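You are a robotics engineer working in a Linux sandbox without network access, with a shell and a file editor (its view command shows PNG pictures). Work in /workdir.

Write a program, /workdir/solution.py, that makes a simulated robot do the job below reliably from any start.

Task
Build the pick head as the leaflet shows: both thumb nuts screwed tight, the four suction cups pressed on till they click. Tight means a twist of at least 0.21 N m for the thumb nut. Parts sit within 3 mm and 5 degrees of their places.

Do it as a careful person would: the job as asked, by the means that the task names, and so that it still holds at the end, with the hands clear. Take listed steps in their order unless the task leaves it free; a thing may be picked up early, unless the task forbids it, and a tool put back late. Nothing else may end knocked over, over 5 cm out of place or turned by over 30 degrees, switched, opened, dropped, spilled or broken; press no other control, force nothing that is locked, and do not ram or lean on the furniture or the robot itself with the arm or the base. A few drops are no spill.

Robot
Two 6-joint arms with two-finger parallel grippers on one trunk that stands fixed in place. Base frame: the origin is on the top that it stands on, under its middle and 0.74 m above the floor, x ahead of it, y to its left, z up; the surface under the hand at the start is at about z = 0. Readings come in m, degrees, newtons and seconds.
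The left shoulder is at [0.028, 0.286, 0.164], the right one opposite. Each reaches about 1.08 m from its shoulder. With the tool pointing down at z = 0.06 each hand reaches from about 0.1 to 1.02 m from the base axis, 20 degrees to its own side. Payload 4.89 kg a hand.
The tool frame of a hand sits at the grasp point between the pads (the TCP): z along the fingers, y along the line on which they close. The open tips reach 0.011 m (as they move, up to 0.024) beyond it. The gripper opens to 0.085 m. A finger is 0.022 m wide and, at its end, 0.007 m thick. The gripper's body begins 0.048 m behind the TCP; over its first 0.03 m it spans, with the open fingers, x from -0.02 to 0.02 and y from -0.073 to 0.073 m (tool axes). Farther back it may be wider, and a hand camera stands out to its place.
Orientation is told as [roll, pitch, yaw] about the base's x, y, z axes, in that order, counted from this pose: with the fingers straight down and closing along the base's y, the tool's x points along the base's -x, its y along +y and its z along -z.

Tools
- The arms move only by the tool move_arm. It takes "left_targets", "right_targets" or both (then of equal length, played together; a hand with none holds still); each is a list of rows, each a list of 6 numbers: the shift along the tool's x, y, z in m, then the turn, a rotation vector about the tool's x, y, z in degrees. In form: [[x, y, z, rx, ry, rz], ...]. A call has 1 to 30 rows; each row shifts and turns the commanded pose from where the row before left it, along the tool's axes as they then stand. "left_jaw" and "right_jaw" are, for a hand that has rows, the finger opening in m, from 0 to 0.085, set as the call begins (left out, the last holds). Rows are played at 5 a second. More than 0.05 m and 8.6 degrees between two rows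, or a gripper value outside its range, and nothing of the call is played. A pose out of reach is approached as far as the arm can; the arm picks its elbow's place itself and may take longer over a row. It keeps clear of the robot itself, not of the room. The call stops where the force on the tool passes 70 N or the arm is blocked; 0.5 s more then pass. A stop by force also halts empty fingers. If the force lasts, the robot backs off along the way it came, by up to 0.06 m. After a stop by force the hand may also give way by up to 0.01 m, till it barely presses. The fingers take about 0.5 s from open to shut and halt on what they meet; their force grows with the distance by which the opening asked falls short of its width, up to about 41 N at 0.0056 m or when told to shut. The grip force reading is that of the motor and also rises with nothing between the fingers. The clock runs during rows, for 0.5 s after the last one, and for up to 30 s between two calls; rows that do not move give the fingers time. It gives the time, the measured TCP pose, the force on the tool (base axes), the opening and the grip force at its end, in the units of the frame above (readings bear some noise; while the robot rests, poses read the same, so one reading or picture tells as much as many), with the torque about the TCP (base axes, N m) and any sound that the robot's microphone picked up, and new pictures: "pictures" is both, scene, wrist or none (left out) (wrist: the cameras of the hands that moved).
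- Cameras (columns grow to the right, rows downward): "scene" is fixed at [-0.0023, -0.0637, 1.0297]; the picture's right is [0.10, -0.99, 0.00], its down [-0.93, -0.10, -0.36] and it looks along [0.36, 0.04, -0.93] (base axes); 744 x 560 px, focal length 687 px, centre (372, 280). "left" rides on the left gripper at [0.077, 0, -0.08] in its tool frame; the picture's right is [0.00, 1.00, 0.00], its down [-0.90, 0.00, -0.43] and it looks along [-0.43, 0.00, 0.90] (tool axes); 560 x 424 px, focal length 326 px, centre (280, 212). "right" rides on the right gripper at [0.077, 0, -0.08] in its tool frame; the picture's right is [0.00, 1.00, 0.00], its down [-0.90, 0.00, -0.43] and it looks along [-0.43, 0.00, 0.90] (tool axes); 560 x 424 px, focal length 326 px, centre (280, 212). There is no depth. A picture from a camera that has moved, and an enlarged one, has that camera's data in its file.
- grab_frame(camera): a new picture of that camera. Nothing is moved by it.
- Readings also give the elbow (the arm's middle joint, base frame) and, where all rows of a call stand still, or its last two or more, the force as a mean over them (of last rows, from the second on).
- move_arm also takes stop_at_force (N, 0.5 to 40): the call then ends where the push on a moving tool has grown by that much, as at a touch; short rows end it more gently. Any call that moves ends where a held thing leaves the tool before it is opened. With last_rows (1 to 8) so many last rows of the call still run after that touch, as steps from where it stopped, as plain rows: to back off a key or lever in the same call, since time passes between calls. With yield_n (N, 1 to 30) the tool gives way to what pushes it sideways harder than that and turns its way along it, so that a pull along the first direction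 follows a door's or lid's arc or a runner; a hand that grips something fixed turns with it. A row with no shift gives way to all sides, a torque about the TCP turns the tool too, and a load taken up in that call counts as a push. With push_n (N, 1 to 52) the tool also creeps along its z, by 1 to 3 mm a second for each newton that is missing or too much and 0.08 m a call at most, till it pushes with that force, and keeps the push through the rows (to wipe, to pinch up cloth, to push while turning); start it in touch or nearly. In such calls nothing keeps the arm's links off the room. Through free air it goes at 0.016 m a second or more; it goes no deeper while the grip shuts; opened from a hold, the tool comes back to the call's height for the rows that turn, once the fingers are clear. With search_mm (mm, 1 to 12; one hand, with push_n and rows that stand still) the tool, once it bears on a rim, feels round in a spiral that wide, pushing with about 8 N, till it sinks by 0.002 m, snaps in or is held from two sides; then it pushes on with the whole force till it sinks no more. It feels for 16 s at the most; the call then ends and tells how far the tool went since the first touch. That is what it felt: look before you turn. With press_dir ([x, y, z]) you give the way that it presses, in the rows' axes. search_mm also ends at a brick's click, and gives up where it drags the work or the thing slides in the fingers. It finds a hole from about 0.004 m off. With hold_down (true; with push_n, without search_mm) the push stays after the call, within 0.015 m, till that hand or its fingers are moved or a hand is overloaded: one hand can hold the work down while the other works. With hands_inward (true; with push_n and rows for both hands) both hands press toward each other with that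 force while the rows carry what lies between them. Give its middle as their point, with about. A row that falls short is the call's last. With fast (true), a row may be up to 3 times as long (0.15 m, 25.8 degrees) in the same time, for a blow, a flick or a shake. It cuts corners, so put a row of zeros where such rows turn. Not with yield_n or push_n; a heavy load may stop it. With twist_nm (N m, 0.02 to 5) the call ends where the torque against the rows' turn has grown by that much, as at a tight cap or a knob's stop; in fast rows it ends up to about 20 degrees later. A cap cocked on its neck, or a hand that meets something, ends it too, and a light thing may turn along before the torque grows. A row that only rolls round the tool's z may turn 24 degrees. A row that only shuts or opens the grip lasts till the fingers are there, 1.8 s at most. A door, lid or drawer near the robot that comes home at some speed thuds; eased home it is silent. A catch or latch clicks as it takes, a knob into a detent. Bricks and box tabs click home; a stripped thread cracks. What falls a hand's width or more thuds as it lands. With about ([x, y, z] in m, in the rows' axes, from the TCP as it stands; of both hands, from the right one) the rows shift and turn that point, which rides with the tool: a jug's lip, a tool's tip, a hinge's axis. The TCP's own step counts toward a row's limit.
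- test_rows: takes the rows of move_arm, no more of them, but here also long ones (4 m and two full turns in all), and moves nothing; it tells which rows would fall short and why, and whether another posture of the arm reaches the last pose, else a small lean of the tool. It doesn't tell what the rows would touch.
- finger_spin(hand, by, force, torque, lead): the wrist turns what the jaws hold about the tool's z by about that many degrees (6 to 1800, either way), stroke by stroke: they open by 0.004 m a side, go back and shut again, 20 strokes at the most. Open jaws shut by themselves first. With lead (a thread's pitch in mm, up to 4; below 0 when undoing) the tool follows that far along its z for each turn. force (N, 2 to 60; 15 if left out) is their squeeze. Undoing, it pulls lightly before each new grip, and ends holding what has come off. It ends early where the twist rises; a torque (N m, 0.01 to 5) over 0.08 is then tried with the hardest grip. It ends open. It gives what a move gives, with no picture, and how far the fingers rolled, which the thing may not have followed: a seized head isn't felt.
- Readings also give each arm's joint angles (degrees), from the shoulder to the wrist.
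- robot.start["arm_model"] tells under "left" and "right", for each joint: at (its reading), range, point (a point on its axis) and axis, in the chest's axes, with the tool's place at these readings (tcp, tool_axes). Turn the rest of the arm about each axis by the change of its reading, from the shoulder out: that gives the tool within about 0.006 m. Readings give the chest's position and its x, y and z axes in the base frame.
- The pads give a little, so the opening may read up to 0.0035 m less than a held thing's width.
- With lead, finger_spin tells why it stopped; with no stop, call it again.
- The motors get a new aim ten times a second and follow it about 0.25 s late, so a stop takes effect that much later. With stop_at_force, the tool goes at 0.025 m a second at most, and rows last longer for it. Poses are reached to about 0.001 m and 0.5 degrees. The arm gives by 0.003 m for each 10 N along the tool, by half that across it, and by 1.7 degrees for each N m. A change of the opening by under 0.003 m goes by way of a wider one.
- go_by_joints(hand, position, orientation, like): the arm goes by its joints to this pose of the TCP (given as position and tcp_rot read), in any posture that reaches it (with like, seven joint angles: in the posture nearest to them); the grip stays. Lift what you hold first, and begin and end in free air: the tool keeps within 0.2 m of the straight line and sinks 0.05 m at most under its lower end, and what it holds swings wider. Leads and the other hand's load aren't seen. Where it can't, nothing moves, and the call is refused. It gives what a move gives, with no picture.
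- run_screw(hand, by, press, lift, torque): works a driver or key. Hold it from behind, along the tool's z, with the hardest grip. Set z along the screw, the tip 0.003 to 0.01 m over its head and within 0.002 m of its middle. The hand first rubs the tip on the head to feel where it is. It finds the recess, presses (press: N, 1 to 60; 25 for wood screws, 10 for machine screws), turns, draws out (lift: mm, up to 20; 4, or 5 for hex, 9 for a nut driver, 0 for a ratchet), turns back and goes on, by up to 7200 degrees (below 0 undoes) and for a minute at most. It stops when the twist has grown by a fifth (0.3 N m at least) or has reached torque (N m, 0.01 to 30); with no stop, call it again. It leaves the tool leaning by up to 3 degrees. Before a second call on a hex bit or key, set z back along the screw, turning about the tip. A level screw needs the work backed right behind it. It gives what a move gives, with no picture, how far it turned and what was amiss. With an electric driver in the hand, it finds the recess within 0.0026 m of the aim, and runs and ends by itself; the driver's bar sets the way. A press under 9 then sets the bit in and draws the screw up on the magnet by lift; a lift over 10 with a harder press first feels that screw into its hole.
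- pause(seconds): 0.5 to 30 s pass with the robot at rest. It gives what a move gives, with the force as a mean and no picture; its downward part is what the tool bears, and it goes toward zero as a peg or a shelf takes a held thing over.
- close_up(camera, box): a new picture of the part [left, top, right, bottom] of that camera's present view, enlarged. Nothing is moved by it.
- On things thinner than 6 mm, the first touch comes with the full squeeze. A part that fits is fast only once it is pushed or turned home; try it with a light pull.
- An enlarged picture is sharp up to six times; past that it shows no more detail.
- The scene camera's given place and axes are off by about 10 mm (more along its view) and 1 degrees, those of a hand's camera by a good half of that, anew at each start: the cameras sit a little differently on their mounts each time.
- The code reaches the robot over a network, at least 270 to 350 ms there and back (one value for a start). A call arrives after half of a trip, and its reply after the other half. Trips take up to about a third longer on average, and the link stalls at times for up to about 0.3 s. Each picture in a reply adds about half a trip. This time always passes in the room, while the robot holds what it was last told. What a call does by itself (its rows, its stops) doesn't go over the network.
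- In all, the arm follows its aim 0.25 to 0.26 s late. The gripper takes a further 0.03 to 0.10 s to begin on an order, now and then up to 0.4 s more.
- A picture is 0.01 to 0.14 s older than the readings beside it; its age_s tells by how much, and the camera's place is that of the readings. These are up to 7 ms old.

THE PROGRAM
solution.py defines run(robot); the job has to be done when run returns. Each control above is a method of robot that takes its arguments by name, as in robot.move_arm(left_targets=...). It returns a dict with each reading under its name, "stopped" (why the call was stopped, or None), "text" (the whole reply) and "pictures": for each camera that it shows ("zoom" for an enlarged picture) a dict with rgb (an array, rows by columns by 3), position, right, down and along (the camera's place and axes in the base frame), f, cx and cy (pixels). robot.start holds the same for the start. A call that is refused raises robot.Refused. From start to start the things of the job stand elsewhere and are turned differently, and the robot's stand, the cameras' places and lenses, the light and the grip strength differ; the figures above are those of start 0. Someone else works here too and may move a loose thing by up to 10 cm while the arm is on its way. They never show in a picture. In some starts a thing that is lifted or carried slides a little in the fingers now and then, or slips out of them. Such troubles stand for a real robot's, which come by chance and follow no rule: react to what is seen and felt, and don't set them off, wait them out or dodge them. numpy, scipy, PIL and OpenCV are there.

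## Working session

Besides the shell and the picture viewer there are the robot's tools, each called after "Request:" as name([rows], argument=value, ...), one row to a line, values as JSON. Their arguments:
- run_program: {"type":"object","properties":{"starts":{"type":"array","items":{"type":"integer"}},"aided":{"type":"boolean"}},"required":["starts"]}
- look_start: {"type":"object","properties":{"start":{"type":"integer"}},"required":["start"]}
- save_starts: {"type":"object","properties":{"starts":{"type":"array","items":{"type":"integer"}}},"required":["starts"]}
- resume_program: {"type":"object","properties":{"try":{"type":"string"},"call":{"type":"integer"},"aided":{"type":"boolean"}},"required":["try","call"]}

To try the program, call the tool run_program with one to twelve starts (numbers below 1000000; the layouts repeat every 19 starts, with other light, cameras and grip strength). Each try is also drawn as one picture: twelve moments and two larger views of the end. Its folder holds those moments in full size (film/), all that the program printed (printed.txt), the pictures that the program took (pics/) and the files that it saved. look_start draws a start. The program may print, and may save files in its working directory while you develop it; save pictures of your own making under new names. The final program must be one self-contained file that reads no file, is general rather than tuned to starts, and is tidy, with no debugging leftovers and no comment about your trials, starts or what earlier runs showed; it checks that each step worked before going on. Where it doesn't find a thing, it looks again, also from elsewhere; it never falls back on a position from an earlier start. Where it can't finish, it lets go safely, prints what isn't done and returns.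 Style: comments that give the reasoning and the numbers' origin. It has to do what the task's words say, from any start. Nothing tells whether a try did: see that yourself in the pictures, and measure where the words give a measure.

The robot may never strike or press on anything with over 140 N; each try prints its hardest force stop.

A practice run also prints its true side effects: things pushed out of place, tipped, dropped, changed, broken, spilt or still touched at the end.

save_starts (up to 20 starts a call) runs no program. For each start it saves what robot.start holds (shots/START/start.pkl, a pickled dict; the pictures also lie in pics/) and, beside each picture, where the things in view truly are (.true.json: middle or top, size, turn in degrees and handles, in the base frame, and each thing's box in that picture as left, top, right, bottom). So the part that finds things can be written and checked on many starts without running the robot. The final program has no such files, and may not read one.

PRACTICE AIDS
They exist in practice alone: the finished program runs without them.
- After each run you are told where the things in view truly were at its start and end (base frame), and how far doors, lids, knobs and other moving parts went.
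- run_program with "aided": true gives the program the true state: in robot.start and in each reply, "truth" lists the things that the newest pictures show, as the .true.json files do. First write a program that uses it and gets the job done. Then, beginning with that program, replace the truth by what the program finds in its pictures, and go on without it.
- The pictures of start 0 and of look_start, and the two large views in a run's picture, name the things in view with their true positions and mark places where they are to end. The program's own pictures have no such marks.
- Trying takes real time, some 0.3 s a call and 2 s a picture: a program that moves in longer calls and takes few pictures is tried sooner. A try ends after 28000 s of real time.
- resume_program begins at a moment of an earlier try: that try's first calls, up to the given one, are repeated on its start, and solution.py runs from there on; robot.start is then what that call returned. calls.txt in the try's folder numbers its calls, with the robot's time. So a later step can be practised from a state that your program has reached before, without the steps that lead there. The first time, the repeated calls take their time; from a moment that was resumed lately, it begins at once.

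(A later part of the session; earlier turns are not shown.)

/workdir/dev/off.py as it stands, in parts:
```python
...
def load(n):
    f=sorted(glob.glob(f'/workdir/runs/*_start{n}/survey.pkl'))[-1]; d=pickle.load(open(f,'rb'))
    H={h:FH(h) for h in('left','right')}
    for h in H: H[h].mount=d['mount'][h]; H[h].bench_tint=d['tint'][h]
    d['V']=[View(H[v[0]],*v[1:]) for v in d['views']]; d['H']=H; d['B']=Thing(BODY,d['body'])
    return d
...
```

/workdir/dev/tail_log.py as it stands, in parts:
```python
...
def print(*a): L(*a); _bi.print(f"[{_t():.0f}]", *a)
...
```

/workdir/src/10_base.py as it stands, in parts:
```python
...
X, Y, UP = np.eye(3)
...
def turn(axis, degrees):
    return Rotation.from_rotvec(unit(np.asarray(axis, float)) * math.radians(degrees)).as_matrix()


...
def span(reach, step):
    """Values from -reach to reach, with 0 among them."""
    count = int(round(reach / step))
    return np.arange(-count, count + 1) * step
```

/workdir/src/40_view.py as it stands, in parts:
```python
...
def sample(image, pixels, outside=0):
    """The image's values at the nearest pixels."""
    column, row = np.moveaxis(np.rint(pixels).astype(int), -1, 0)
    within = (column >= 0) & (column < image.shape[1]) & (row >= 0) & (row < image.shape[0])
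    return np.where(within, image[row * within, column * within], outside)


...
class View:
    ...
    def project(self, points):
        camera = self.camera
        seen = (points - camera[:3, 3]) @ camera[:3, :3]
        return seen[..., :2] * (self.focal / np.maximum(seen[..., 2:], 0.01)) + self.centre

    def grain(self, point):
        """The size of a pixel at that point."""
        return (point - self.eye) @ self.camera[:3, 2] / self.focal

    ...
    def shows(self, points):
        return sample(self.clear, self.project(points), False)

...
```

View /workdir/pics/m.png

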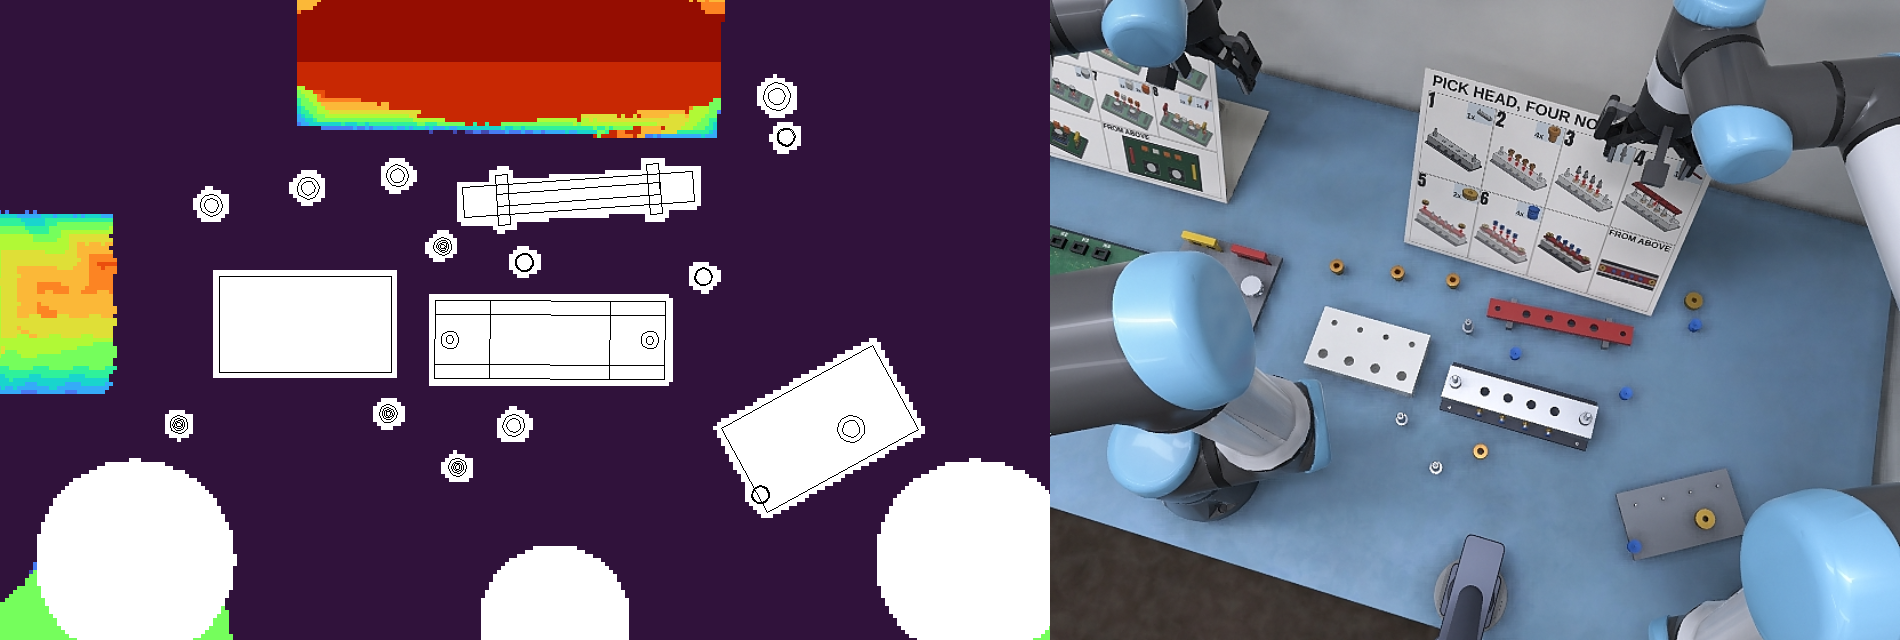

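```bash
cd /workdir; python3 - <<'E'
import pickle,numpy as np
p=pickle.load(open('shots/1/start.pkl','rb'))['pictures']['scene']; k=p['rgb'].shape[0]/640
def bp(u,v,z):
    u=(u-1050)*k; v=v*k; d=np.array(p['along'])+np.array(p['right'])*(u-p['cx'])/p['f']+np.array(p['down'])*(v-p['cy'])/p['f']; return np.array(p['position'])+d*(z-p['position'][2])/d[2]
print(bp(1405,242,0),bp(1651,315,0),bp(1425,69,.265))
E
cd dev; OMP_NUM_THREADS=1 python3 - <<'E'
from off import *
# plane sweep: leaflet lean in survey views
for n,(cx,cy,yaw) in {1:(0.583,0.045,-92),4:(0.554,0.027,-89),10:(.59,-.059,-96)}.items():
    d=load(n); V=d['V']; R=turn(UP,yaw+90); best=[]
    for lean in range(14,36):
      for off in span(.008,.002):
        s,y=np.meshgrid(np.arange(.02,.24,.002),np.arange(-.19,.19,.002)); P=np.dstack([-.0965+off+s*np.tan(np.radians(lean)),y,s])@R.T+[cx,cy,0]
        I=np.array([np.where(v.shows(P)&(v.grain(P)>.1),sample(v.rgb[...,1].astype(float),v.project(P)),np.nan) for v in V[:20:2]])
        import warnings; warnings.simplefilter('ignore'); I=I/np.nanmedian(I,(1,2),keepdims=True); ok=(~np.isnan(I)).sum(0)>1
        best.append((np.nanstd(I,0)[ok].mean(),lean,off))
    print(n,min(best))
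E
```

```text
[0.47457231 0.2716266  0.        ] [ 0.46625445 -0.1460621   0.        ] [0.61981864 0.26574421 0.265     ]
1 (np.float64(nan), 14, np.float64(-0.008))
4 (np.float64(nan), 14, np.float64(-0.008))
10 (np.float64(nan), 14, np.float64(-0.008))
```

```bash
cd /workdir; ls; ls src dev; wc -l src/*.py; cat dev/build.sh; cat src/10_base.py src/20_shapes.py
```

```text
dev
pics
runs
shots
solution.py
src
start0
truth.py
dev:
bench0.pkl
bench1.pkl
bench10.pkl
bench11.pkl
bench16.pkl
bench17.pkl
bench18.pkl
bench2.pkl
bench3.pkl
bench4.pkl
bench7.pkl
build.sh
cal0.npy
ev.py
fix0.pkl
fix1.pkl
fix10.pkl
fix11.pkl
fix16.pkl
fix17.pkl
fix18.pkl
fix2.pkl
fix3.pkl
fix4.pkl
fix7.pkl
geo.py
lib0.py
lib1.py
lib2.py
loose0.pkl
loose1.pkl
loose10.pkl
loose11.pkl
loose16.pkl
loose17.pkl
loose18.pkl
loose2.pkl
loose3.pkl
loose4.pkl
loose7.pkl
mont.py
mount0.pkl
off.py
rings.py
t1.py
t10.py
t11.py
t12.py
t13.py
t14.py
t15.py
t16.py
t2.py
t3.py
t4.py
t5.py
t6.py
t7.py
t8.py
t9.py
tail_log.py
tail_reach.py
tail_survey.py

src:
10_base.py
20_shapes.py
30_arm.py
40_view.py
50_bench.py
60_hand.py
70_survey.py
80_plan.py
90_job.py
  125 src/10_base.py
  157 src/20_shapes.py
  152 src/30_arm.py
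  291 src/40_view.py
  112 src/50_bench.py
  242 src/60_hand.py
  208 src/70_survey.py
  132 src/80_plan.py
  242 src/90_job.py
 1661 total
#!/bin/bash
cd /workdir; cat src/*.py > solution.py; for t in "$@"; do cat "$t" >> solution.py; done; python3 -m py_compile solution.py; rm -rf __pycache__
"""Builds the four-nozzle pick head in the leaflet's order.

Four guide bushes go into the body's bores, four stems into the bushes, the
keeper plate over stems and studs, two thumb nuts onto the studs (screwed
tight) and four suction cups onto the stems (pressed till they click).

Everything is found with the two hand cameras, by matching the edges of shape
models. The cameras are first calibrated on the body. Each part is looked at
just before it is gripped, measured in the fingers before it is fitted, and
looked at again afterwards. Lengths are in metres, except in the shape tables
(millimetres); a pose is a 4 x 4 matrix in the base frame.
"""
import contextlib
import functools
import itertools
import math
import re
from dataclasses import dataclass, replace

import cv2
import numpy as np
from scipy import fft, linalg, ndimage
from scipy.spatial.transform import Rotation

MM = 0.001
X, Y, UP = np.eye(3)


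class Setback(Exception):
    """One attempt went wrong; looking again and retrying may help."""


class OutOfReach(Setback):
    """An arm can't get where it was meant to."""


class GiveUp(Exception):
    """The job can't be carried on."""


# ------------------------------------------------------------------ geometry

def first(pair):
    return pair[0]


def unit(v):
    return v / np.maximum(np.linalg.norm(v, axis=-1, keepdims=True), 1e-12)


def frame(rotation=np.eye(3), place=(0, 0, 0)):
    pose = np.eye(4)
    pose[:3, :3], pose[:3, 3] = rotation, place
    return pose


def turn(axis, degrees):
    return Rotation.from_rotvec(unit(np.asarray(axis, float)) * math.radians(degrees)).as_matrix()


def rotvec(rotation):
    return Rotation.from_matrix(rotation).as_rotvec()


def align(a, b):
    """The smallest rotation that takes direction a to direction b."""
    normal = np.cross(a, b)
    return turn(normal if normal.any() else np.cross(a, (0.6, 0.8, 0)), angle(a, b))


def angle(a, b):
    return math.degrees(math.acos(np.clip(unit(a) @ unit(b), -1, 1)))


def shifted(pose, shift):
    moved = pose.copy()
    moved[..., :3, 3] += shift
    return moved


def nudged(pose, step):
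    """The pose moved by step = (shift, rotation vector about its own origin)."""
    return frame(Rotation.from_rotvec(step[3:]).as_matrix() @ pose[:3, :3], pose[:3, 3] + step[:3])


def difference(pose, reference):
    """The step that nudges the reference onto the pose."""
    return np.r_[pose[:3, 3] - reference[:3, 3], rotvec(pose[:3, :3] @ reference[:3, :3].T)]


def carry(pose, points):
    """Points given in a frame (or a stack of frames), in the frame's parent."""
    return np.asarray(points) @ np.swapaxes(pose[..., :3, :3], -1, -2) + (
        pose[:3, 3] if pose.ndim == 2 else pose[..., None, :3, 3])


def chain(a, b, radius, count):
    """Spheres (x, y, z, radius) from a to b; the ends may be stacks of points."""
    share = np.linspace(0, 1, count)[:, None]
    centres = np.asarray(a, float)[..., None, :] * (1 - share) + np.asarray(b, float)[..., None, :] * share
    return np.concatenate([centres, np.full(centres.shape[:-1] + (1,), radius)], -1)


def carry_spheres(pose, spheres):
    centres = carry(pose, spheres[:, :3])
    return np.concatenate([centres, np.broadcast_to(spheres[:, 3:], centres.shape[:-1] + (1,))], -1)


def sphere_gap(a, b):
    """Smallest gap between two (stacks of) sets of spheres."""
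    squares = ((a[..., :, None, :3] ** 2).sum(-1) + (b[..., None, :, :3] ** 2).sum(-1)
               - 2 * a[..., :3] @ np.swapaxes(b[..., :3], -1, -2))
    return (np.sqrt(abs(squares)) - a[..., :, None, 3] - b[..., None, :, 3]).min((-1, -2))


def grid(*axes):
    return np.array(list(itertools.product(*axes)), float)


def span(reach, step):
    """Values from -reach to reach, with 0 among them."""
    count = int(round(reach / step))
    return np.arange(-count, count + 1) * step


# -------------------------------------------------------------------- shapes
# Sizes were measured in enlarged pictures. A shape's origin is under its middle.
# An edge is a row of marks: each a point and a second one a little way along the edge.

def ring(radius, z, x=0.0, spacing=1.5):
    count = max(12, round(2 * math.pi * radius / spacing))
    at = np.linspace(0, 2 * math.pi, count, endpoint=False)[:, None] + [0, 0.02]
    return np.stack([x + radius * np.cos(at), radius * np.sin(at), z + 0 * at], -1) * MM


def line(a, b, spacing=1.5):
    count = max(1, round(math.dist(a, b) / spacing))
    share = ((np.arange(count)[:, None] + [0.45, 0.55]) / count)[..., None]
    return (np.multiply(a, 1 - share) + np.multiply(b, share)) * MM


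def rectangle(length, width, z):
    corners = [(x * length / 2, y * width / 2, z) for x, y in ((1, 1), (-1, 1), (-1, -1), (1, -1))]
    return np.vstack([line(corners[i - 1], corners[i], 5) for i in range(4)])


def box(length, width, bottom, top, x=0):
    return x, length / 2, width / 2, 0, bottom, top


def cylinder(radius, bottom, top, x=0):
    return x, 0, 0, radius, bottom, top


class Shape:
    """A union of boxes and cylinders, with the edges that show from above."""

    def __init__(self, name, solids, edges=()):
        self.name, self.solids, self.marks = name, np.array(solids) * MM, np.vstack(edges) if edges else None
        x, half_length, half_width, radius, _, top = self.solids.T
        self.height = top.max()
        self.girth = (np.hypot(abs(x) + half_length, half_width) + radius).max()
        self.radius = math.hypot(self.girth, self.height / 2)
        # Coarse spheres round the shape, for when it is carried.
        breadth = (half_width + radius).max()
        end = np.array([half_length.max(), 0, max(self.height / 2 - breadth / 2, 0)])
        self.spheres = chain(UP * self.height / 2 - end, UP * self.height / 2 + end, 1.15 * breadth, 11)

    def edges(self, eye):
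        return self.marks

    def distance(self, points):
        x, half_length, half_width, radius, bottom, top = self.solids.T[..., None].astype(np.float32)
        px, py, pz = points.reshape(-1, 3).T.astype(np.float32, order="C")

        def outside(a, b):
            return np.sqrt(np.maximum(a, 0) ** 2 + np.maximum(b, 0) ** 2) + np.minimum(np.maximum(a, b), 0)

        sideways = outside(abs(px - x) - half_length, abs(py) - half_width) - radius
        return outside(sideways, np.maximum(bottom - pz, pz - top)).min(0).reshape(points.shape[:-1])

    def corners(self, margin=0.0):
        """For each solid, points that span it."""
        at = np.radians(np.arange(15, 360, 30))
        x, half_length, half_width, radius, bottom, top = self.solids.T[..., None]
        px = x + np.sign(np.cos(at)) * half_length + (radius + margin) * np.cos(at)
        py = np.sign(np.sin(at)) * half_width + (radius + margin) * np.sin(at)
        return np.concatenate([np.stack([px, py, z + 0 * px], -1) for z in (bottom, top)], 1)


class Turned(Shape):
    """A part made by turning a profile (z, radius) about z; rings are further circular edges."""

    def __init__(self, name, profile, rings):
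        steps = [(z0, z1, max(r0, r1)) for (z0, r0), (z1, r1) in itertools.pairwise(profile) if z1 > z0]
        super().__init__(name, [cylinder(r, z0, z1) for z0, z1, r in steps])
        self.profile = np.array(profile, float)
        self.shoulder = self.profile[self.profile[:, 1].argmax(), 0] * MM  # where it hangs when sunk in a hole
        self.rings = np.vstack([ring(r, z) for z, r in [*profile, *rings]])

    def edges(self, eye):
        """The edges hardly change with the eye's place, so they are kept per 3 degrees and 25 % of range."""
        toward = eye - UP * self.height / 2
        seen = self._edges_from(round(angle(toward, UP) / 3) * 3, round(math.log(np.linalg.norm(toward), 1.25)))
        return seen @ turn(UP, math.degrees(math.atan2(eye[1], eye[0]))).T

    @functools.cache
    def _edges_from(self, zenith, log_range):
        eye = (turn(Y, zenith) @ UP * 1.25 ** log_range + UP * self.height / 2) / MM
        marks = [self.rings]
        for (z0, r0), (z1, r1) in itertools.pairwise(self.profile):
            # Each conical stretch has two outlines, where the sight lines graze it.
            cos = (r0 + (r1 - r0) * (eye[2] - z0) / (z1 - z0)) / max(eye[0], 1e-6) if z1 > z0 else 2
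            if abs(cos) < 1:
                for sin in (math.sqrt(1 - cos ** 2), -math.sqrt(1 - cos ** 2)):
                    marks.append(line((r0 * cos, r0 * sin, z0), (r1 * cos, r1 * sin, z1)))
        marks = np.vstack(marks)
        start = marks[:, :1] / MM
        rays = start + unit(eye - start) * np.geomspace(0.5, 60, 40)[:, None]
        inside = np.hypot(rays[..., 0], rays[..., 1]) + 0.1 < np.interp(rays[..., 2], *self.profile.T, 0, 0)
        return marks[~inside.any(1)].astype(np.float32)


BORES, STUDS = (-54, -18, 18, 54), (-100, 100)  # along the body
BODY = Shape("body",
             [box(230, 50, 0, 36), box(230, 78, 0, 6), box(120, 78, 0, 26),  # block, foot, air fittings
              *(cylinder(r, 36, top, x) for x in STUDS for r, top in ((9, 49), (4, 71)))],
             [rectangle(230, 50, 36), *(ring(7, 36, x, 3) for x in BORES), *(ring(9, 49, x, 3) for x in STUDS),
              *(line((-115, y, 6), (115, y, 6), 6) for y in (-39, 39))])
RACK = Shape("nozzle rack", [box(172, 96, 0, 32)], [rectangle(172, 96, 32)])
BOARD = Shape("peg board", [box(172, 96, 0, 10)], [rectangle(172, 96, 10)])
REST = Shape("plate rest", [box(164, 12, 0, 14), box(12, 50, 0, 14, -76), box(12, 50, 0, 14, 76)])
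PLATE = Shape("keeper plate", [box(230, 30, 0, 8)],
              [rectangle(230, 30, 8), *(ring(6.5, 8, x, 3) for x in BORES), *(ring(4.5, 8, x, 3) for x in STUDS)])
BUSH = Turned("guide bush", [(0, 5.65), (1.3, 6.95), (18, 6.95), (18, 11), (26.7, 11), (27, 10.7)], [(27, 5.35), (26, 4.2), (0, 4.2)])
STEM = Turned("nozzle stem", [(0, 2.8), (1.2, 4), (25, 4), (25, 9), (28, 9), (28, 6), (51.5, 6), (52, 5.5),
                              (52, 2.3), (57.3, 2.3), (58.5, 1.6)], [(58.5, 0.9)])
NUT = Turned("thumb nut", [(0, 8.5), (4, 8.5), (4, 13.8), (14, 13.8)], [(14, 4.4), (0, 4.4)])
CUP = Turned("suction cup", [(0, 8), (8.6, 8), (10.3, 6.5), (12, 8.4), (14, 6.5), (18, 9)], [(14.6, 1), (0, 2.7)])


@dataclass(eq=False)
class Thing:
    shape: Shape
    pose: np.ndarray

    @property
    def middle(self):
        return carry(self.pose, UP * self.shape.height / 2)

    @property
    def axis(self):
        return self.pose[:3, 2]

    def local(self, points):
        return (points - self.pose[:3, 3]) @ self.pose[:3, :3]

    def distance(self, points):
        return self.shape.distance(self.local(points))

    def corners(self, margin=0.0):
        return carry(self.pose, self.shape.corners(margin))


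@dataclass(frozen=True)
class Step:
    """One picture of the leaflet. Its heights are those of the part's bottom above the bench."""
    shape: Shape
    places: tuple  # along the body, in mm
    entry: float  # where the part first meets what it goes into or onto
    home: float  # where it comes to rest
    short: float  # it is let go this much higher, which spares the fingertips, and slides the rest
    band: tuple  # the stretch of the part's own height that is gripped
    width: float  # the part's width there


STEPS = (Step(BUSH, BORES, entry=0.036, home=0.018, short=0.008, band=(0.018, 0.027), width=0.022),
         Step(STEM, BORES, entry=0.045, home=0.020, short=0.004, band=(0.028, 0.052), width=0.012),
         Step(PLATE, (0,), entry=0.0785, home=0.049, short=0.0, band=(0.0, 0.008), width=0.030),
         Step(NUT, STUDS, entry=0.071, home=0.064, short=0.0, band=(0.004, 0.014), width=0.0276),
         Step(CUP, BORES, entry=0.0785, home=0.072, short=0.0, band=(0.0, 0.018), width=0.018))
STEP_OF = {step.shape: step for step in STEPS}
```

```bash
cd /workdir; cat src/30_arm.py src/40_view.py
```

```text
# ------------------------------------------------------------ the robot's shape

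FINGERS_DOWN = np.diag([-1.0, 1.0, -1.0])  # the tool's axes when its angles read zero
# The hand camera's nominal place; its axes are the picture's right, down and along.
CAMERA = frame(turn(Y, -25.5) @ turn(UP, 90), (0.077, 0, -0.08))
WIDE_OPEN = 0.085
PAD_HALF_WIDTH = 0.011


def tool_axes(roll, pitch, yaw):
    return Rotation.from_euler("xyz", [roll, pitch, yaw], degrees=True).as_matrix() @ FINGERS_DOWN


def tip_reach(jaw):
    """How far the tips lie beyond the TCP: they swing on 57 mm links, 11 mm out when open."""
    return math.sqrt(0.05715 ** 2 - (jaw / 2 - 0.0049) ** 2) - 0.0323


def palm_spheres(jaw):
    """The gripper without its fingers' ends, in the tool frame; after the data sheet and side views of it."""
    tip, half = tip_reach(jaw), jaw / 2
    parts = [chain((0, 0, -0.065), (0, 0, -0.085), 0.024, 2),
             chain((0, 0, -0.115), (0, 0, -0.145), 0.040, 2),
             chain((0.05, 0, -0.120), (0.083, 0, -0.105), 0.024, 2),  # camera on its stalk
             chain((-0.042, 0, -0.100), (-0.042, 0, -0.115), 0.021, 2)]  # connector box
    for side in (-1, 1):
        knuckle = (0, side * (0.047 + jaw / 10), -0.072)
        parts += [chain((0, side * (half + 0.010), tip - 0.050), knuckle, 0.015, 5),
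                  chain((0, side * (half + 0.004), tip - 0.058), (0, side * 0.015, -0.066), 0.020, 3),
                  chain(knuckle, (0, side * 0.025, -0.088), 0.018, 3)]
    return np.vstack(parts)


@functools.cache
def hand_spheres(jaw):
    """The whole gripper, coarsely, for free travel."""
    tip, middle = tip_reach(jaw), jaw / 2 + 0.006
    return np.vstack([palm_spheres(jaw),
                      *(chain((0, y, tip - 0.008), (0, y, tip - 0.04), 0.013, 4) for y in (-middle, middle))])


def jaw_for(width, margin):
    """The opening with which to come down over a part that may be off by the margin."""
    return width + 2 * (margin + 0.002)


@functools.cache
def grip_spheres(width, margin):
    """The room that the gripper needs to shut on a part, widened by a margin; the fingers as exact points."""
    tip, wide, outer = tip_reach(width), PAD_HALF_WIDTH + margin, jaw_for(width, margin) / 2 + margin
    pads = grid(np.linspace(-wide, wide, 7), np.outer([-1, 1], [width / 2 + 0.002, outer + 0.007]).flat,
                tip - np.array([0, 4, 9, 15, 22, 30, 38]) * MM)
    backs = grid(np.linspace(-wide + 0.002, wide - 0.002, 5), [-outer - 0.0135, outer + 0.0135],
                 tip - np.array([7, 12, 18, 26, 34, 42]) * MM)
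    points = np.vstack([pads, backs])
    return np.vstack([palm_spheres(jaw_for(width, margin)) + [0, 0, 0, margin], np.c_[points, np.zeros(len(points))]])


# The robot's own mast between the arms: foot, bracket and pole.
MAST = np.vstack([chain((0, 0, 0.01), (0, 0, 0.05), 0.05, 2),
                  chain((-0.04, 0, 0.115), (0.035, 0, 0.115), 0.032, 3),
                  chain((0, 0, 0.14), (0, 0, 0.86), 0.02, 25)])


class Linkage:
    """Kinematics of one arm, elbow up. The left arm is the right one's mirror image."""

    # Link lengths, as the distances between the axes in robot.start["arm_model"].
    UPPER, FORE, ASIDE, WRIST, HAND = 0.425, 0.392, 0.134, 0.100, 0.242

    def __init__(self, name, start):
        model = start["arm_model"][name]
        self.side = 1 if name == "right" else -1
        self.base = np.add(model["point"][0], start["chest position"])
        limits = np.radians(np.delete(model["range"], 2, axis=0))  # the third entry is no joint
        self.limits = limits + np.radians([1.0, -1.0])

    def _plane(self, swing):
        cos, sin, zero = np.cos(swing), np.sin(swing), np.zeros_like(swing)
        return np.stack([cos, self.side * sin, zero], -1), np.stack([-sin, self.side * cos, zero], -1)

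    def _skeleton(self, q):
        out, across = self._plane(q[..., 0])
        lift, bend, tip, sway = (q[..., i, None] for i in range(1, 5))
        elbow = self.base + self.UPPER * (np.sin(lift) * out + np.cos(lift) * UP)
        wrist = elbow + self.FORE * (np.sin(lift + bend) * out + np.cos(lift + bend) * UP)
        lean = lift + bend - tip
        link = np.cos(lean) * out - np.sin(lean) * UP
        z = np.cos(sway) * across - np.sin(sway) * (np.sin(lean) * out + np.cos(lean) * UP)
        return across, elbow, wrist, link, z

    def forward(self, q):
        across, _, wrist, link, z = self._skeleton(q)
        x = -np.cos(q[..., 5:]) * link - self.side * np.sin(q[..., 5:]) * np.cross(z, link)
        place = wrist + self.ASIDE * across + self.WRIST * link + self.HAND * z
        pose = np.zeros(q.shape[:-1] + (4, 4))
        pose[..., :3, :], pose[..., 3, 3] = np.stack([x, np.cross(z, x), z, place], -1), 1
        return pose

    def inverse(self, pose):
        """Joint angles for (a stack of) tool poses, and whether the arm can take them."""
        x, z = pose[..., :3, 0], pose[..., :3, 2]
        centre = pose[..., :3, 3] - self.HAND * z - self.base
        radius = np.hypot(centre[..., 0], centre[..., 1])
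        swing = (np.arctan2(self.side * centre[..., 1], centre[..., 0])
                 - np.arcsin(self.ASIDE / np.maximum(radius, self.ASIDE)))
        out, across = self._plane(swing)
        sway = np.arccos(np.clip((z * across).sum(-1), -1, 1))
        lean = np.arctan2(-(z * out).sum(-1), -z[..., 2])
        link = np.cos(lean)[..., None] * out - np.sin(lean)[..., None] * UP
        wrist = centre - self.WRIST * link
        ahead, above = (wrist * out).sum(-1), wrist[..., 2]
        cos_bend = (ahead ** 2 + above ** 2 - self.UPPER ** 2 - self.FORE ** 2) / (2 * self.UPPER * self.FORE)
        bend = np.arccos(np.clip(cos_bend, -1, 1))
        lift = np.arctan2(ahead, above) - np.arctan2(self.FORE * np.sin(bend),
                                                     self.UPPER + self.FORE * np.cos(bend))
        roll = self.side * np.arctan2(-(x * np.cross(z, link)).sum(-1), -(x * link).sum(-1))
        q = np.stack([swing, lift, bend, lift + bend - lean, sway, roll], -1)
        # The last three terms keep clear of the singular postures of shoulder, elbow and wrist.
        able = (((q > self.limits[:, 0]) & (q < self.limits[:, 1])).all(-1)
                & (radius > self.ASIDE + 0.015) & (cos_bend < 0.97) & (np.sin(sway) > 0.3))
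        return q, able

    def spheres(self, q):
        """The links as spheres: (pedestal to elbow, forearm, wrist)."""
        across, elbow, wrist, link, z = self._skeleton(q)
        base = np.broadcast_to(self.base, across.shape)
        corner = wrist + self.ASIDE * across
        centre = corner + self.WRIST * link
        root = [chain(base - 0.15 * UP, base - 0.12 * UP, 0.072, 2),
                chain(base - 0.08 * UP, base + 0.01 * UP, 0.062, 3),
                chain(base + 0.04 * across, base + 0.15 * across, 0.062, 4),
                chain(base + 0.138 * across, elbow + 0.138 * across, 0.055, 12),
                chain(elbow + 0.02 * across, elbow + 0.15 * across, 0.06, 4)]
        hand = [chain(wrist - 0.005 * across, corner, 0.042, 5),
                chain(corner - 0.015 * link, centre, 0.042, 4),
                chain(centre - 0.02 * z, centre + 0.08 * z, 0.042, 4)]
        return (np.concatenate(root, -2), chain(elbow + 0.007 * across, wrist + 0.007 * across, 0.043, 12),
                np.concatenate(hand, -2))

    def all_spheres(self, q, jaw):
        return np.concatenate([*self.spheres(q), carry_spheres(self.forward(q), hand_spheres(jaw))], -2)

    def own_gap(self, q, jaw):
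        """How far the moving links stay from this arm's other links and from the mast."""
        root, fore, wrist = self.spheres(q)
        gripper = carry_spheres(self.forward(q), hand_spheres(jaw))
        hand = np.concatenate([wrist, gripper], -2)
        return np.min([sphere_gap(hand, root), sphere_gap(gripper, fore),
                       sphere_gap(np.concatenate([root, fore, hand], -2), MAST)], axis=0)


# ------------------------------------------------------------------ pictures

def sample(image, pixels, outside=0):
    """The image's values at the nearest pixels."""
    column, row = np.moveaxis(np.rint(pixels).astype(int), -1, 0)
    within = (column >= 0) & (column < image.shape[1]) & (row >= 0) & (row < image.shape[0])
    return np.where(within, image[row * within, column * within], outside)


def edge_field(rgb):
    """Edges as complex numbers: the phase is twice the direction across the edge, so light-to-dark
    and dark-to-light are alike; the size nears 1 once the contrast is well above the grain."""
    image = rgb.astype(np.float32)
    dx, dy = (cv2.Sobel(image, -1, *order, scale=1 / 8) for order in ((1, 0), (0, 1)))
    xx, yy, xy = (cv2.transform(a * b, np.ones((1, 3))) for a, b in ((dx, dx), (dy, dy), (dx, dy)))
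    return (xx - yy + 2j * xy) / (xx + yy + 25)


def blurred(image, sigma):
    if np.iscomplexobj(image):
        return blurred(image.real, sigma) + 1j * blurred(image.imag, sigma)
    return cv2.GaussianBlur(image, (0, 0), sigma)


def disc(width):
    return cv2.getStructuringElement(cv2.MORPH_ELLIPSE, (width, width))


def edge_phase(pixels):
    """What edge_field holds, conjugated, on an edge through these pairs of pixels."""
    along = unit(pixels[..., 1, :] - pixels[..., 0, :])
    return -(along[..., 0] - 1j * along[..., 1]) ** 2


@dataclass(eq=False)
class View:
    """A hand camera's picture. Its place follows from the tool's pose and the hand's calibration."""
    hand: "Hand"
    tool: np.ndarray
    rgb: np.ndarray
    focal: float
    centre: np.ndarray
    robot: np.ndarray  # the robot's spheres when the picture was taken

    @property
    def camera(self):
        return self.tool @ self.hand.mount

    @property
    def eye(self):
        return self.camera[:3, 3]

    def project(self, points):
        camera = self.camera
        seen = (points - camera[:3, 3]) @ camera[:3, :3]
        return seen[..., :2] * (self.focal / np.maximum(seen[..., 2:], 0.01)) + self.centre

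    def grain(self, point):
        """The size of a pixel at that point."""
        return (point - self.eye) @ self.camera[:3, 2] / self.focal

    def clear(self):
        """The pixels that the robot doesn't cover, with room for an uncalibrated camera."""
        height, width = self.rgb.shape[:2]
        column, row = np.meshgrid(np.linspace(0, width, 70), np.linspace(0, height, 53))
        rays = unit(np.dstack([column - self.centre[0], row - self.centre[1], self.focal + 0 * row]))
        centres = (self.robot[:, :3] - self.eye) @ self.camera[:3, :3]
        # The arm's joints have square rims beyond their spheres, and are as blue as the bench.
        radii = self.robot[:, 3] + np.where((self.robot[:, 3] > 0.041) & (self.robot[:, 2] > 0.12), 0.02, 0.005)
        tangent = (centres ** 2).sum(1) - radii ** 2
        covered = (rays @ centres[tangent > 0].T > np.sqrt(tangent[tangent > 0])).any(-1)
        return cv2.resize(covered.astype(np.float32), (width, height)) < 0.3

    def shows(self, points):
        return sample(self.clear, self.project(points), False)

    def tint(self):
        """Log of blue over red, less the bench's own. Shadows and exposure cancel in this ratio."""
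        return blueness(self.rgb) - self.hand.bench_tint

    def around(self, point, radius, grain):
        """The cut-out round a point, shrunk where its pixels are finer than the grain."""
        size = np.array(self.rgb.shape[1::-1])
        middle, reach = self.project(point), radius / self.grain(point)
        low = np.clip(middle - reach, 0, size - 16).astype(int)
        high = np.clip(middle + reach, low + 16, size).astype(int)
        scale = min(1.0, self.grain(point) / grain)
        rgb = cv2.resize(self.rgb[low[1]:high[1], low[0]:high[0]], None, fx=scale, fy=scale,
                         interpolation=cv2.INTER_AREA)
        return View(self.hand, self.tool, rgb, self.focal * scale, (self.centre - low + 0.5) * scale - 0.5,
                    self.robot)

    def cover(self, things, margin, faces=False):
        """For each pixel, the height of the thing (or top face) that it shows; NaN where it shows none."""
        image = np.full(self.rgb.shape[:2], np.nan, np.float32)
        solids = [solid[len(solid) // 2 * faces:] for thing in things for solid in thing.corners(margin)]
        for solid in sorted(solids, key=lambda corners: corners[:, 2].max()):
            if self.grain(solid).min() > 0:
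                outline = cv2.convexHull(np.rint(self.project(solid)).astype(np.int32))
                cv2.fillConvexPoly(image, outline, float(solid[:, 2].max()))
        return image

    def marks(self, thing, others=()):
        """The thing's edge marks, in its own frame, that neither the robot nor the others hide."""
        marks = thing.shape.edges(thing.local(self.eye))
        points = carry(thing.pose, marks[:, 0])
        shown = self.shows(points)
        rays = points[:, None] + unit(self.eye - points)[:, None] * np.geomspace(0.002, 0.1, 28)[:, None]
        for other in others:
            if math.dist(other.middle, thing.middle) < other.shape.radius + thing.shape.radius + 0.03:
                shown &= other.distance(rays).min(1) > -0.2 * MM
        return marks[shown]


def blueness(rgb):
    logs = np.log(rgb[..., ::2] + np.float32(4))
    return logs[..., 1] - logs[..., 0]


# ------------------------------------------------------- fitting shapes to edges

def spread(shift, degrees, axes=np.eye(3)):
    """How firmly a fit is tied to its first pose: the inverse covariance for these deviations."""
    deviation = np.r_[np.broadcast_to(shift, 3), np.radians(np.broadcast_to(degrees, 3))] + 1e-6
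    both = np.kron(np.eye(2), axes)
    return both @ np.diag(deviation ** -2.0) @ both.T


FREE = spread(0.01, 20)
STANDING = spread((0.01, 0.01, 0), (0, 0, 10))
MOUNTING = spread(0.007, 0.7)  # the data sheet's tolerance for a hand camera
SURE = 0.5  # the likeness from which a shape counts as found


class Match:
    """Where one picture shows a thing's edges: the strongest edge near each projected mark."""

    def __init__(self, view, thing, marks, reach):
        pixels = view.project(carry(thing.pose, marks))
        along = unit(pixels[:, 1] - pixels[:, 0])
        across = along[:, ::-1] * [1, -1]
        steps = np.arange(-reach - 1, reach + 1.1, 0.5)
        comb = pixels[:, :1] + steps[:, None] * across[:, None]
        colours = sum(cv2.remap(view.rgb, (comb + k * along[:, None]).astype(np.float32), None, cv2.INTER_CUBIC,
                                borderMode=cv2.BORDER_REPLICATE) / 3 for k in (-1, 0, 1))
        slope = np.linalg.norm(colours[:, 2:] - colours[:, :-2], axis=2)
        before, here, after, steps = slope[:, :-2], slope[:, 1:-1], slope[:, 2:], steps[2:-2]
        merit = np.sqrt(here) * ((here >= before) & (here > after)) * np.exp(-(steps / reach) ** 2)
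        best = np.arange(len(marks)), merit.argmax(1)
        before, here, after = before[best], here[best], after[best]
        offset = steps[best[1]] + np.clip((before - after) / np.minimum(before - 2 * here + after, -1e-6), -1, 1) / 4
        self.view, self.points, self.across, self.reach = view, marks[:, 0], across, reach
        self.found = pixels[:, 0] + offset[:, None] * across
        self.weight = (merit[best] > 0) * here ** 2 / (here ** 2 + 8 ** 2)  # grain gives slopes of about 3

    def equations(self, pose):
        """Each mark's miss in pixels and weight, and its change with a step of the thing and of the mount."""
        view, points = self.view, carry(pose, self.points)
        camera, pixels = view.camera, view.project(points)
        miss = ((self.found - pixels) * self.across).sum(1)
        inward = -((pixels - view.centre) * self.across).sum(1) / view.focal
        pull = np.c_[self.across, inward] @ camera[:3, :3].T / view.grain(points)[:, None]
        by_thing = np.c_[pull, np.cross(points - pose[:3, 3], pull)]
        by_mount = -np.c_[pull @ view.tool[:3, :3], np.cross(points - camera[:3, 3], pull) @ view.tool[:3, :3]]
        return miss, self.weight, by_thing, by_mount


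def solve(thing, matches, start, tie, hands=()):
    """Moves the thing, and these hands' camera mounts, to suit the matches (robust Gauss-Newton)."""
    for slack in (4, 2, 1, 1):
        normal = linalg.block_diag(tie, *[MOUNTING] * len(hands))
        wish = normal @ np.concatenate([difference(start, thing.pose), *(difference(CAMERA, h.mount) for h in hands)])
        for match in matches:
            miss, weight, by_thing, by_mount = match.equations(thing.pose)
            slopes = np.hstack([by_thing, *(by_mount * (hand is match.view.hand) for hand in hands)])
            weight = weight / (1 + (miss / (slack * match.reach / 4)) ** 2)
            normal, wish = normal + slopes.T * weight @ slopes, wish + slopes.T @ (weight * miss)
        steps = np.linalg.solve(normal, wish).reshape(-1, 6)
        thing.pose = nudged(thing.pose, steps[0])
        for hand, step in zip(hands, steps[1:]):
            hand.mount = nudged(hand.mount, step)


def fit(thing, views, tie, others=(), grains=(1.0, 1.0, 0.5, 0.5, 0.25)):
    """A copy of the thing, drawn onto the edges in the views from coarse to fine (grains in mm a pixel)."""
    fitted = Thing(thing.shape, thing.pose)
    for grain in grains:
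        cuts = [view.around(fitted.middle, 1.3 * thing.shape.radius + 0.008, grain * MM) for view in views]
        marks = [(cut, cut.marks(fitted, others)) for cut in cuts]
        matches = [Match(cut, fitted, shown, 3 if grain >= 1 else 2) for cut, shown in marks if len(shown)]
        solve(fitted, matches, thing.pose, tie)
    return fitted


def likeness(thing, views, others=()):
    """How well the views show the thing's edges: about 0 on bare bench or clutter, 1 at the very best."""
    total = count = 0
    for view in views:
        cut = view.around(thing.middle, 1.3 * thing.shape.radius, 0.35 * MM)
        pixels = cut.project(carry(thing.pose, cut.marks(thing, others)))
        total += (sample(edge_field(cut.rgb), pixels[:, 0]) * edge_phase(pixels)).real.sum()
        count += len(pixels)
    return total / max(count, 30)


class EdgeMap:
    """Tells for every place in an edge field at once how well some marks fit there."""

    def __init__(self, field, border):
        self.size = field.shape
        self.padded = [fft.next_fast_len(length + math.ceil(border)) for length in field.shape]
        self.spectrum = fft.fft2(blurred(field.astype(np.complex64), 1.0), self.padded)

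    def scores(self, pixels):
        stamp = np.zeros(self.padded, np.complex64)
        at = -np.rint(pixels[:, 0, ::-1]).astype(int) % self.padded
        np.add.at(stamp, tuple(at.T), edge_phase(pixels) / len(pixels))
        return fft.ifft2(self.spectrum * fft.fft2(stamp)).real[:self.size[0], :self.size[1]]


def find_flat(shape, views, area, floor=0.0):
    """The best place for a level shape in the area (x from, x to, y from, y to), by its top face's edges.

    The views are mapped onto that face's plane, where the edges have one size and only slide and turn.
    """
    cell, top = 0.0025, shape.marks[0, 0, 2]
    marks = shape.marks[np.isclose(shape.marks[:, 0, 2], top)]
    x, y = np.meshgrid(np.arange(*area[:2], cell), np.arange(*area[2:], cell))
    plane = np.dstack([x, y, floor + top + 0 * x])
    field, count = 0, 0
    for view in views:
        pixels = view.project(plane).astype(np.float32)
        shown = sample(view.clear, pixels, False)
        flat = cv2.remap(view.rgb, pixels, None, cv2.INTER_LINEAR, borderMode=cv2.BORDER_REPLICATE)
        field, count = field + edge_field(flat) * shown, count + shown
    edges, options = EdgeMap(field / np.maximum(count, 1), shape.radius / cell), []
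    for yaw in range(0, 180, 3):  # all these shapes look the same after half a turn
        scores = edges.scores((marks @ turn(UP, yaw).T)[..., :2] / cell)
        options.append((scores.max(), yaw, scores.argmax()))
    _, yaw, at = max(options)
    return Thing(shape, frame(turn(UP, yaw), (x.flat[at], y.flat[at], floor)))


def posed(shape, middle, rotation):
    return Thing(shape, frame(rotation, middle - rotation[:, 2] * shape.height / 2))


def all_turns(shape):
    """Every way that a turned part may lie, in steps that move its ends by some 5 mm."""
    step = 0.0055 / shape.radius
    return [turn(UP, yaw) @ turn(Y, math.degrees(tilt))
            for tilt in np.linspace(0, math.pi, round(math.pi / step / 2) * 2 + 1)
            for yaw in np.linspace(0, 360, max(1, round(2 * math.pi * math.sin(tilt) / step)), endpoint=False)]


def box_of_places(middle, reach, axes=np.eye(3)):
    return middle + grid(*(span(length, 0.002) for length in reach)) @ axes.T


def search(shape, views, places, turns, tie, others):
    """The best fit of a part with its middle near one of the places and turned about so, with its likeness."""
    middle = places.mean(0)
    scores = np.zeros((len(turns), len(places)), np.float32)
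    for view in views:
        cut = view.around(middle, shape.radius + abs(places - middle).max(), 1.1 * MM)
        edges = EdgeMap(edge_field(cut.rgb) * cut.clear, shape.radius / cut.grain(middle))
        origin, targets = cut.project(middle), cut.project(places)
        for row, rotation in zip(scores, turns):
            thing = posed(shape, middle, rotation)
            marks = cut.project(carry(thing.pose, shape.edges(thing.local(cut.eye))))
            row += sample(edges.scores(marks - origin), targets)
    # Opposite ends look much alike at this grain, so the best few that differ are all fitted finely.
    starts = []
    for i in np.argsort(-scores.max(1)):
        if len(starts) < 3 and all(angle(turns[i][:, 2], start.axis) > 35 for start in starts):
            starts.append(posed(shape, places[scores[i].argmax()], turns[i]))
    return likeliest([fit(start, views, tie, others) for start in starts], views, others)


def likeliest(things, views, others):
    return max(((likeness(thing, views, others), thing) for thing in things), key=first)


def confirm(thing, views, others):
    """Tells whether the views show a resting thing about where it is thought to be; if so, corrects its pose."""
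    fitted = fit(thing, views, STANDING, others)
    if likeness(fitted, views, others) < SURE:
        return False
    thing.pose = fitted.pose
    return True
```

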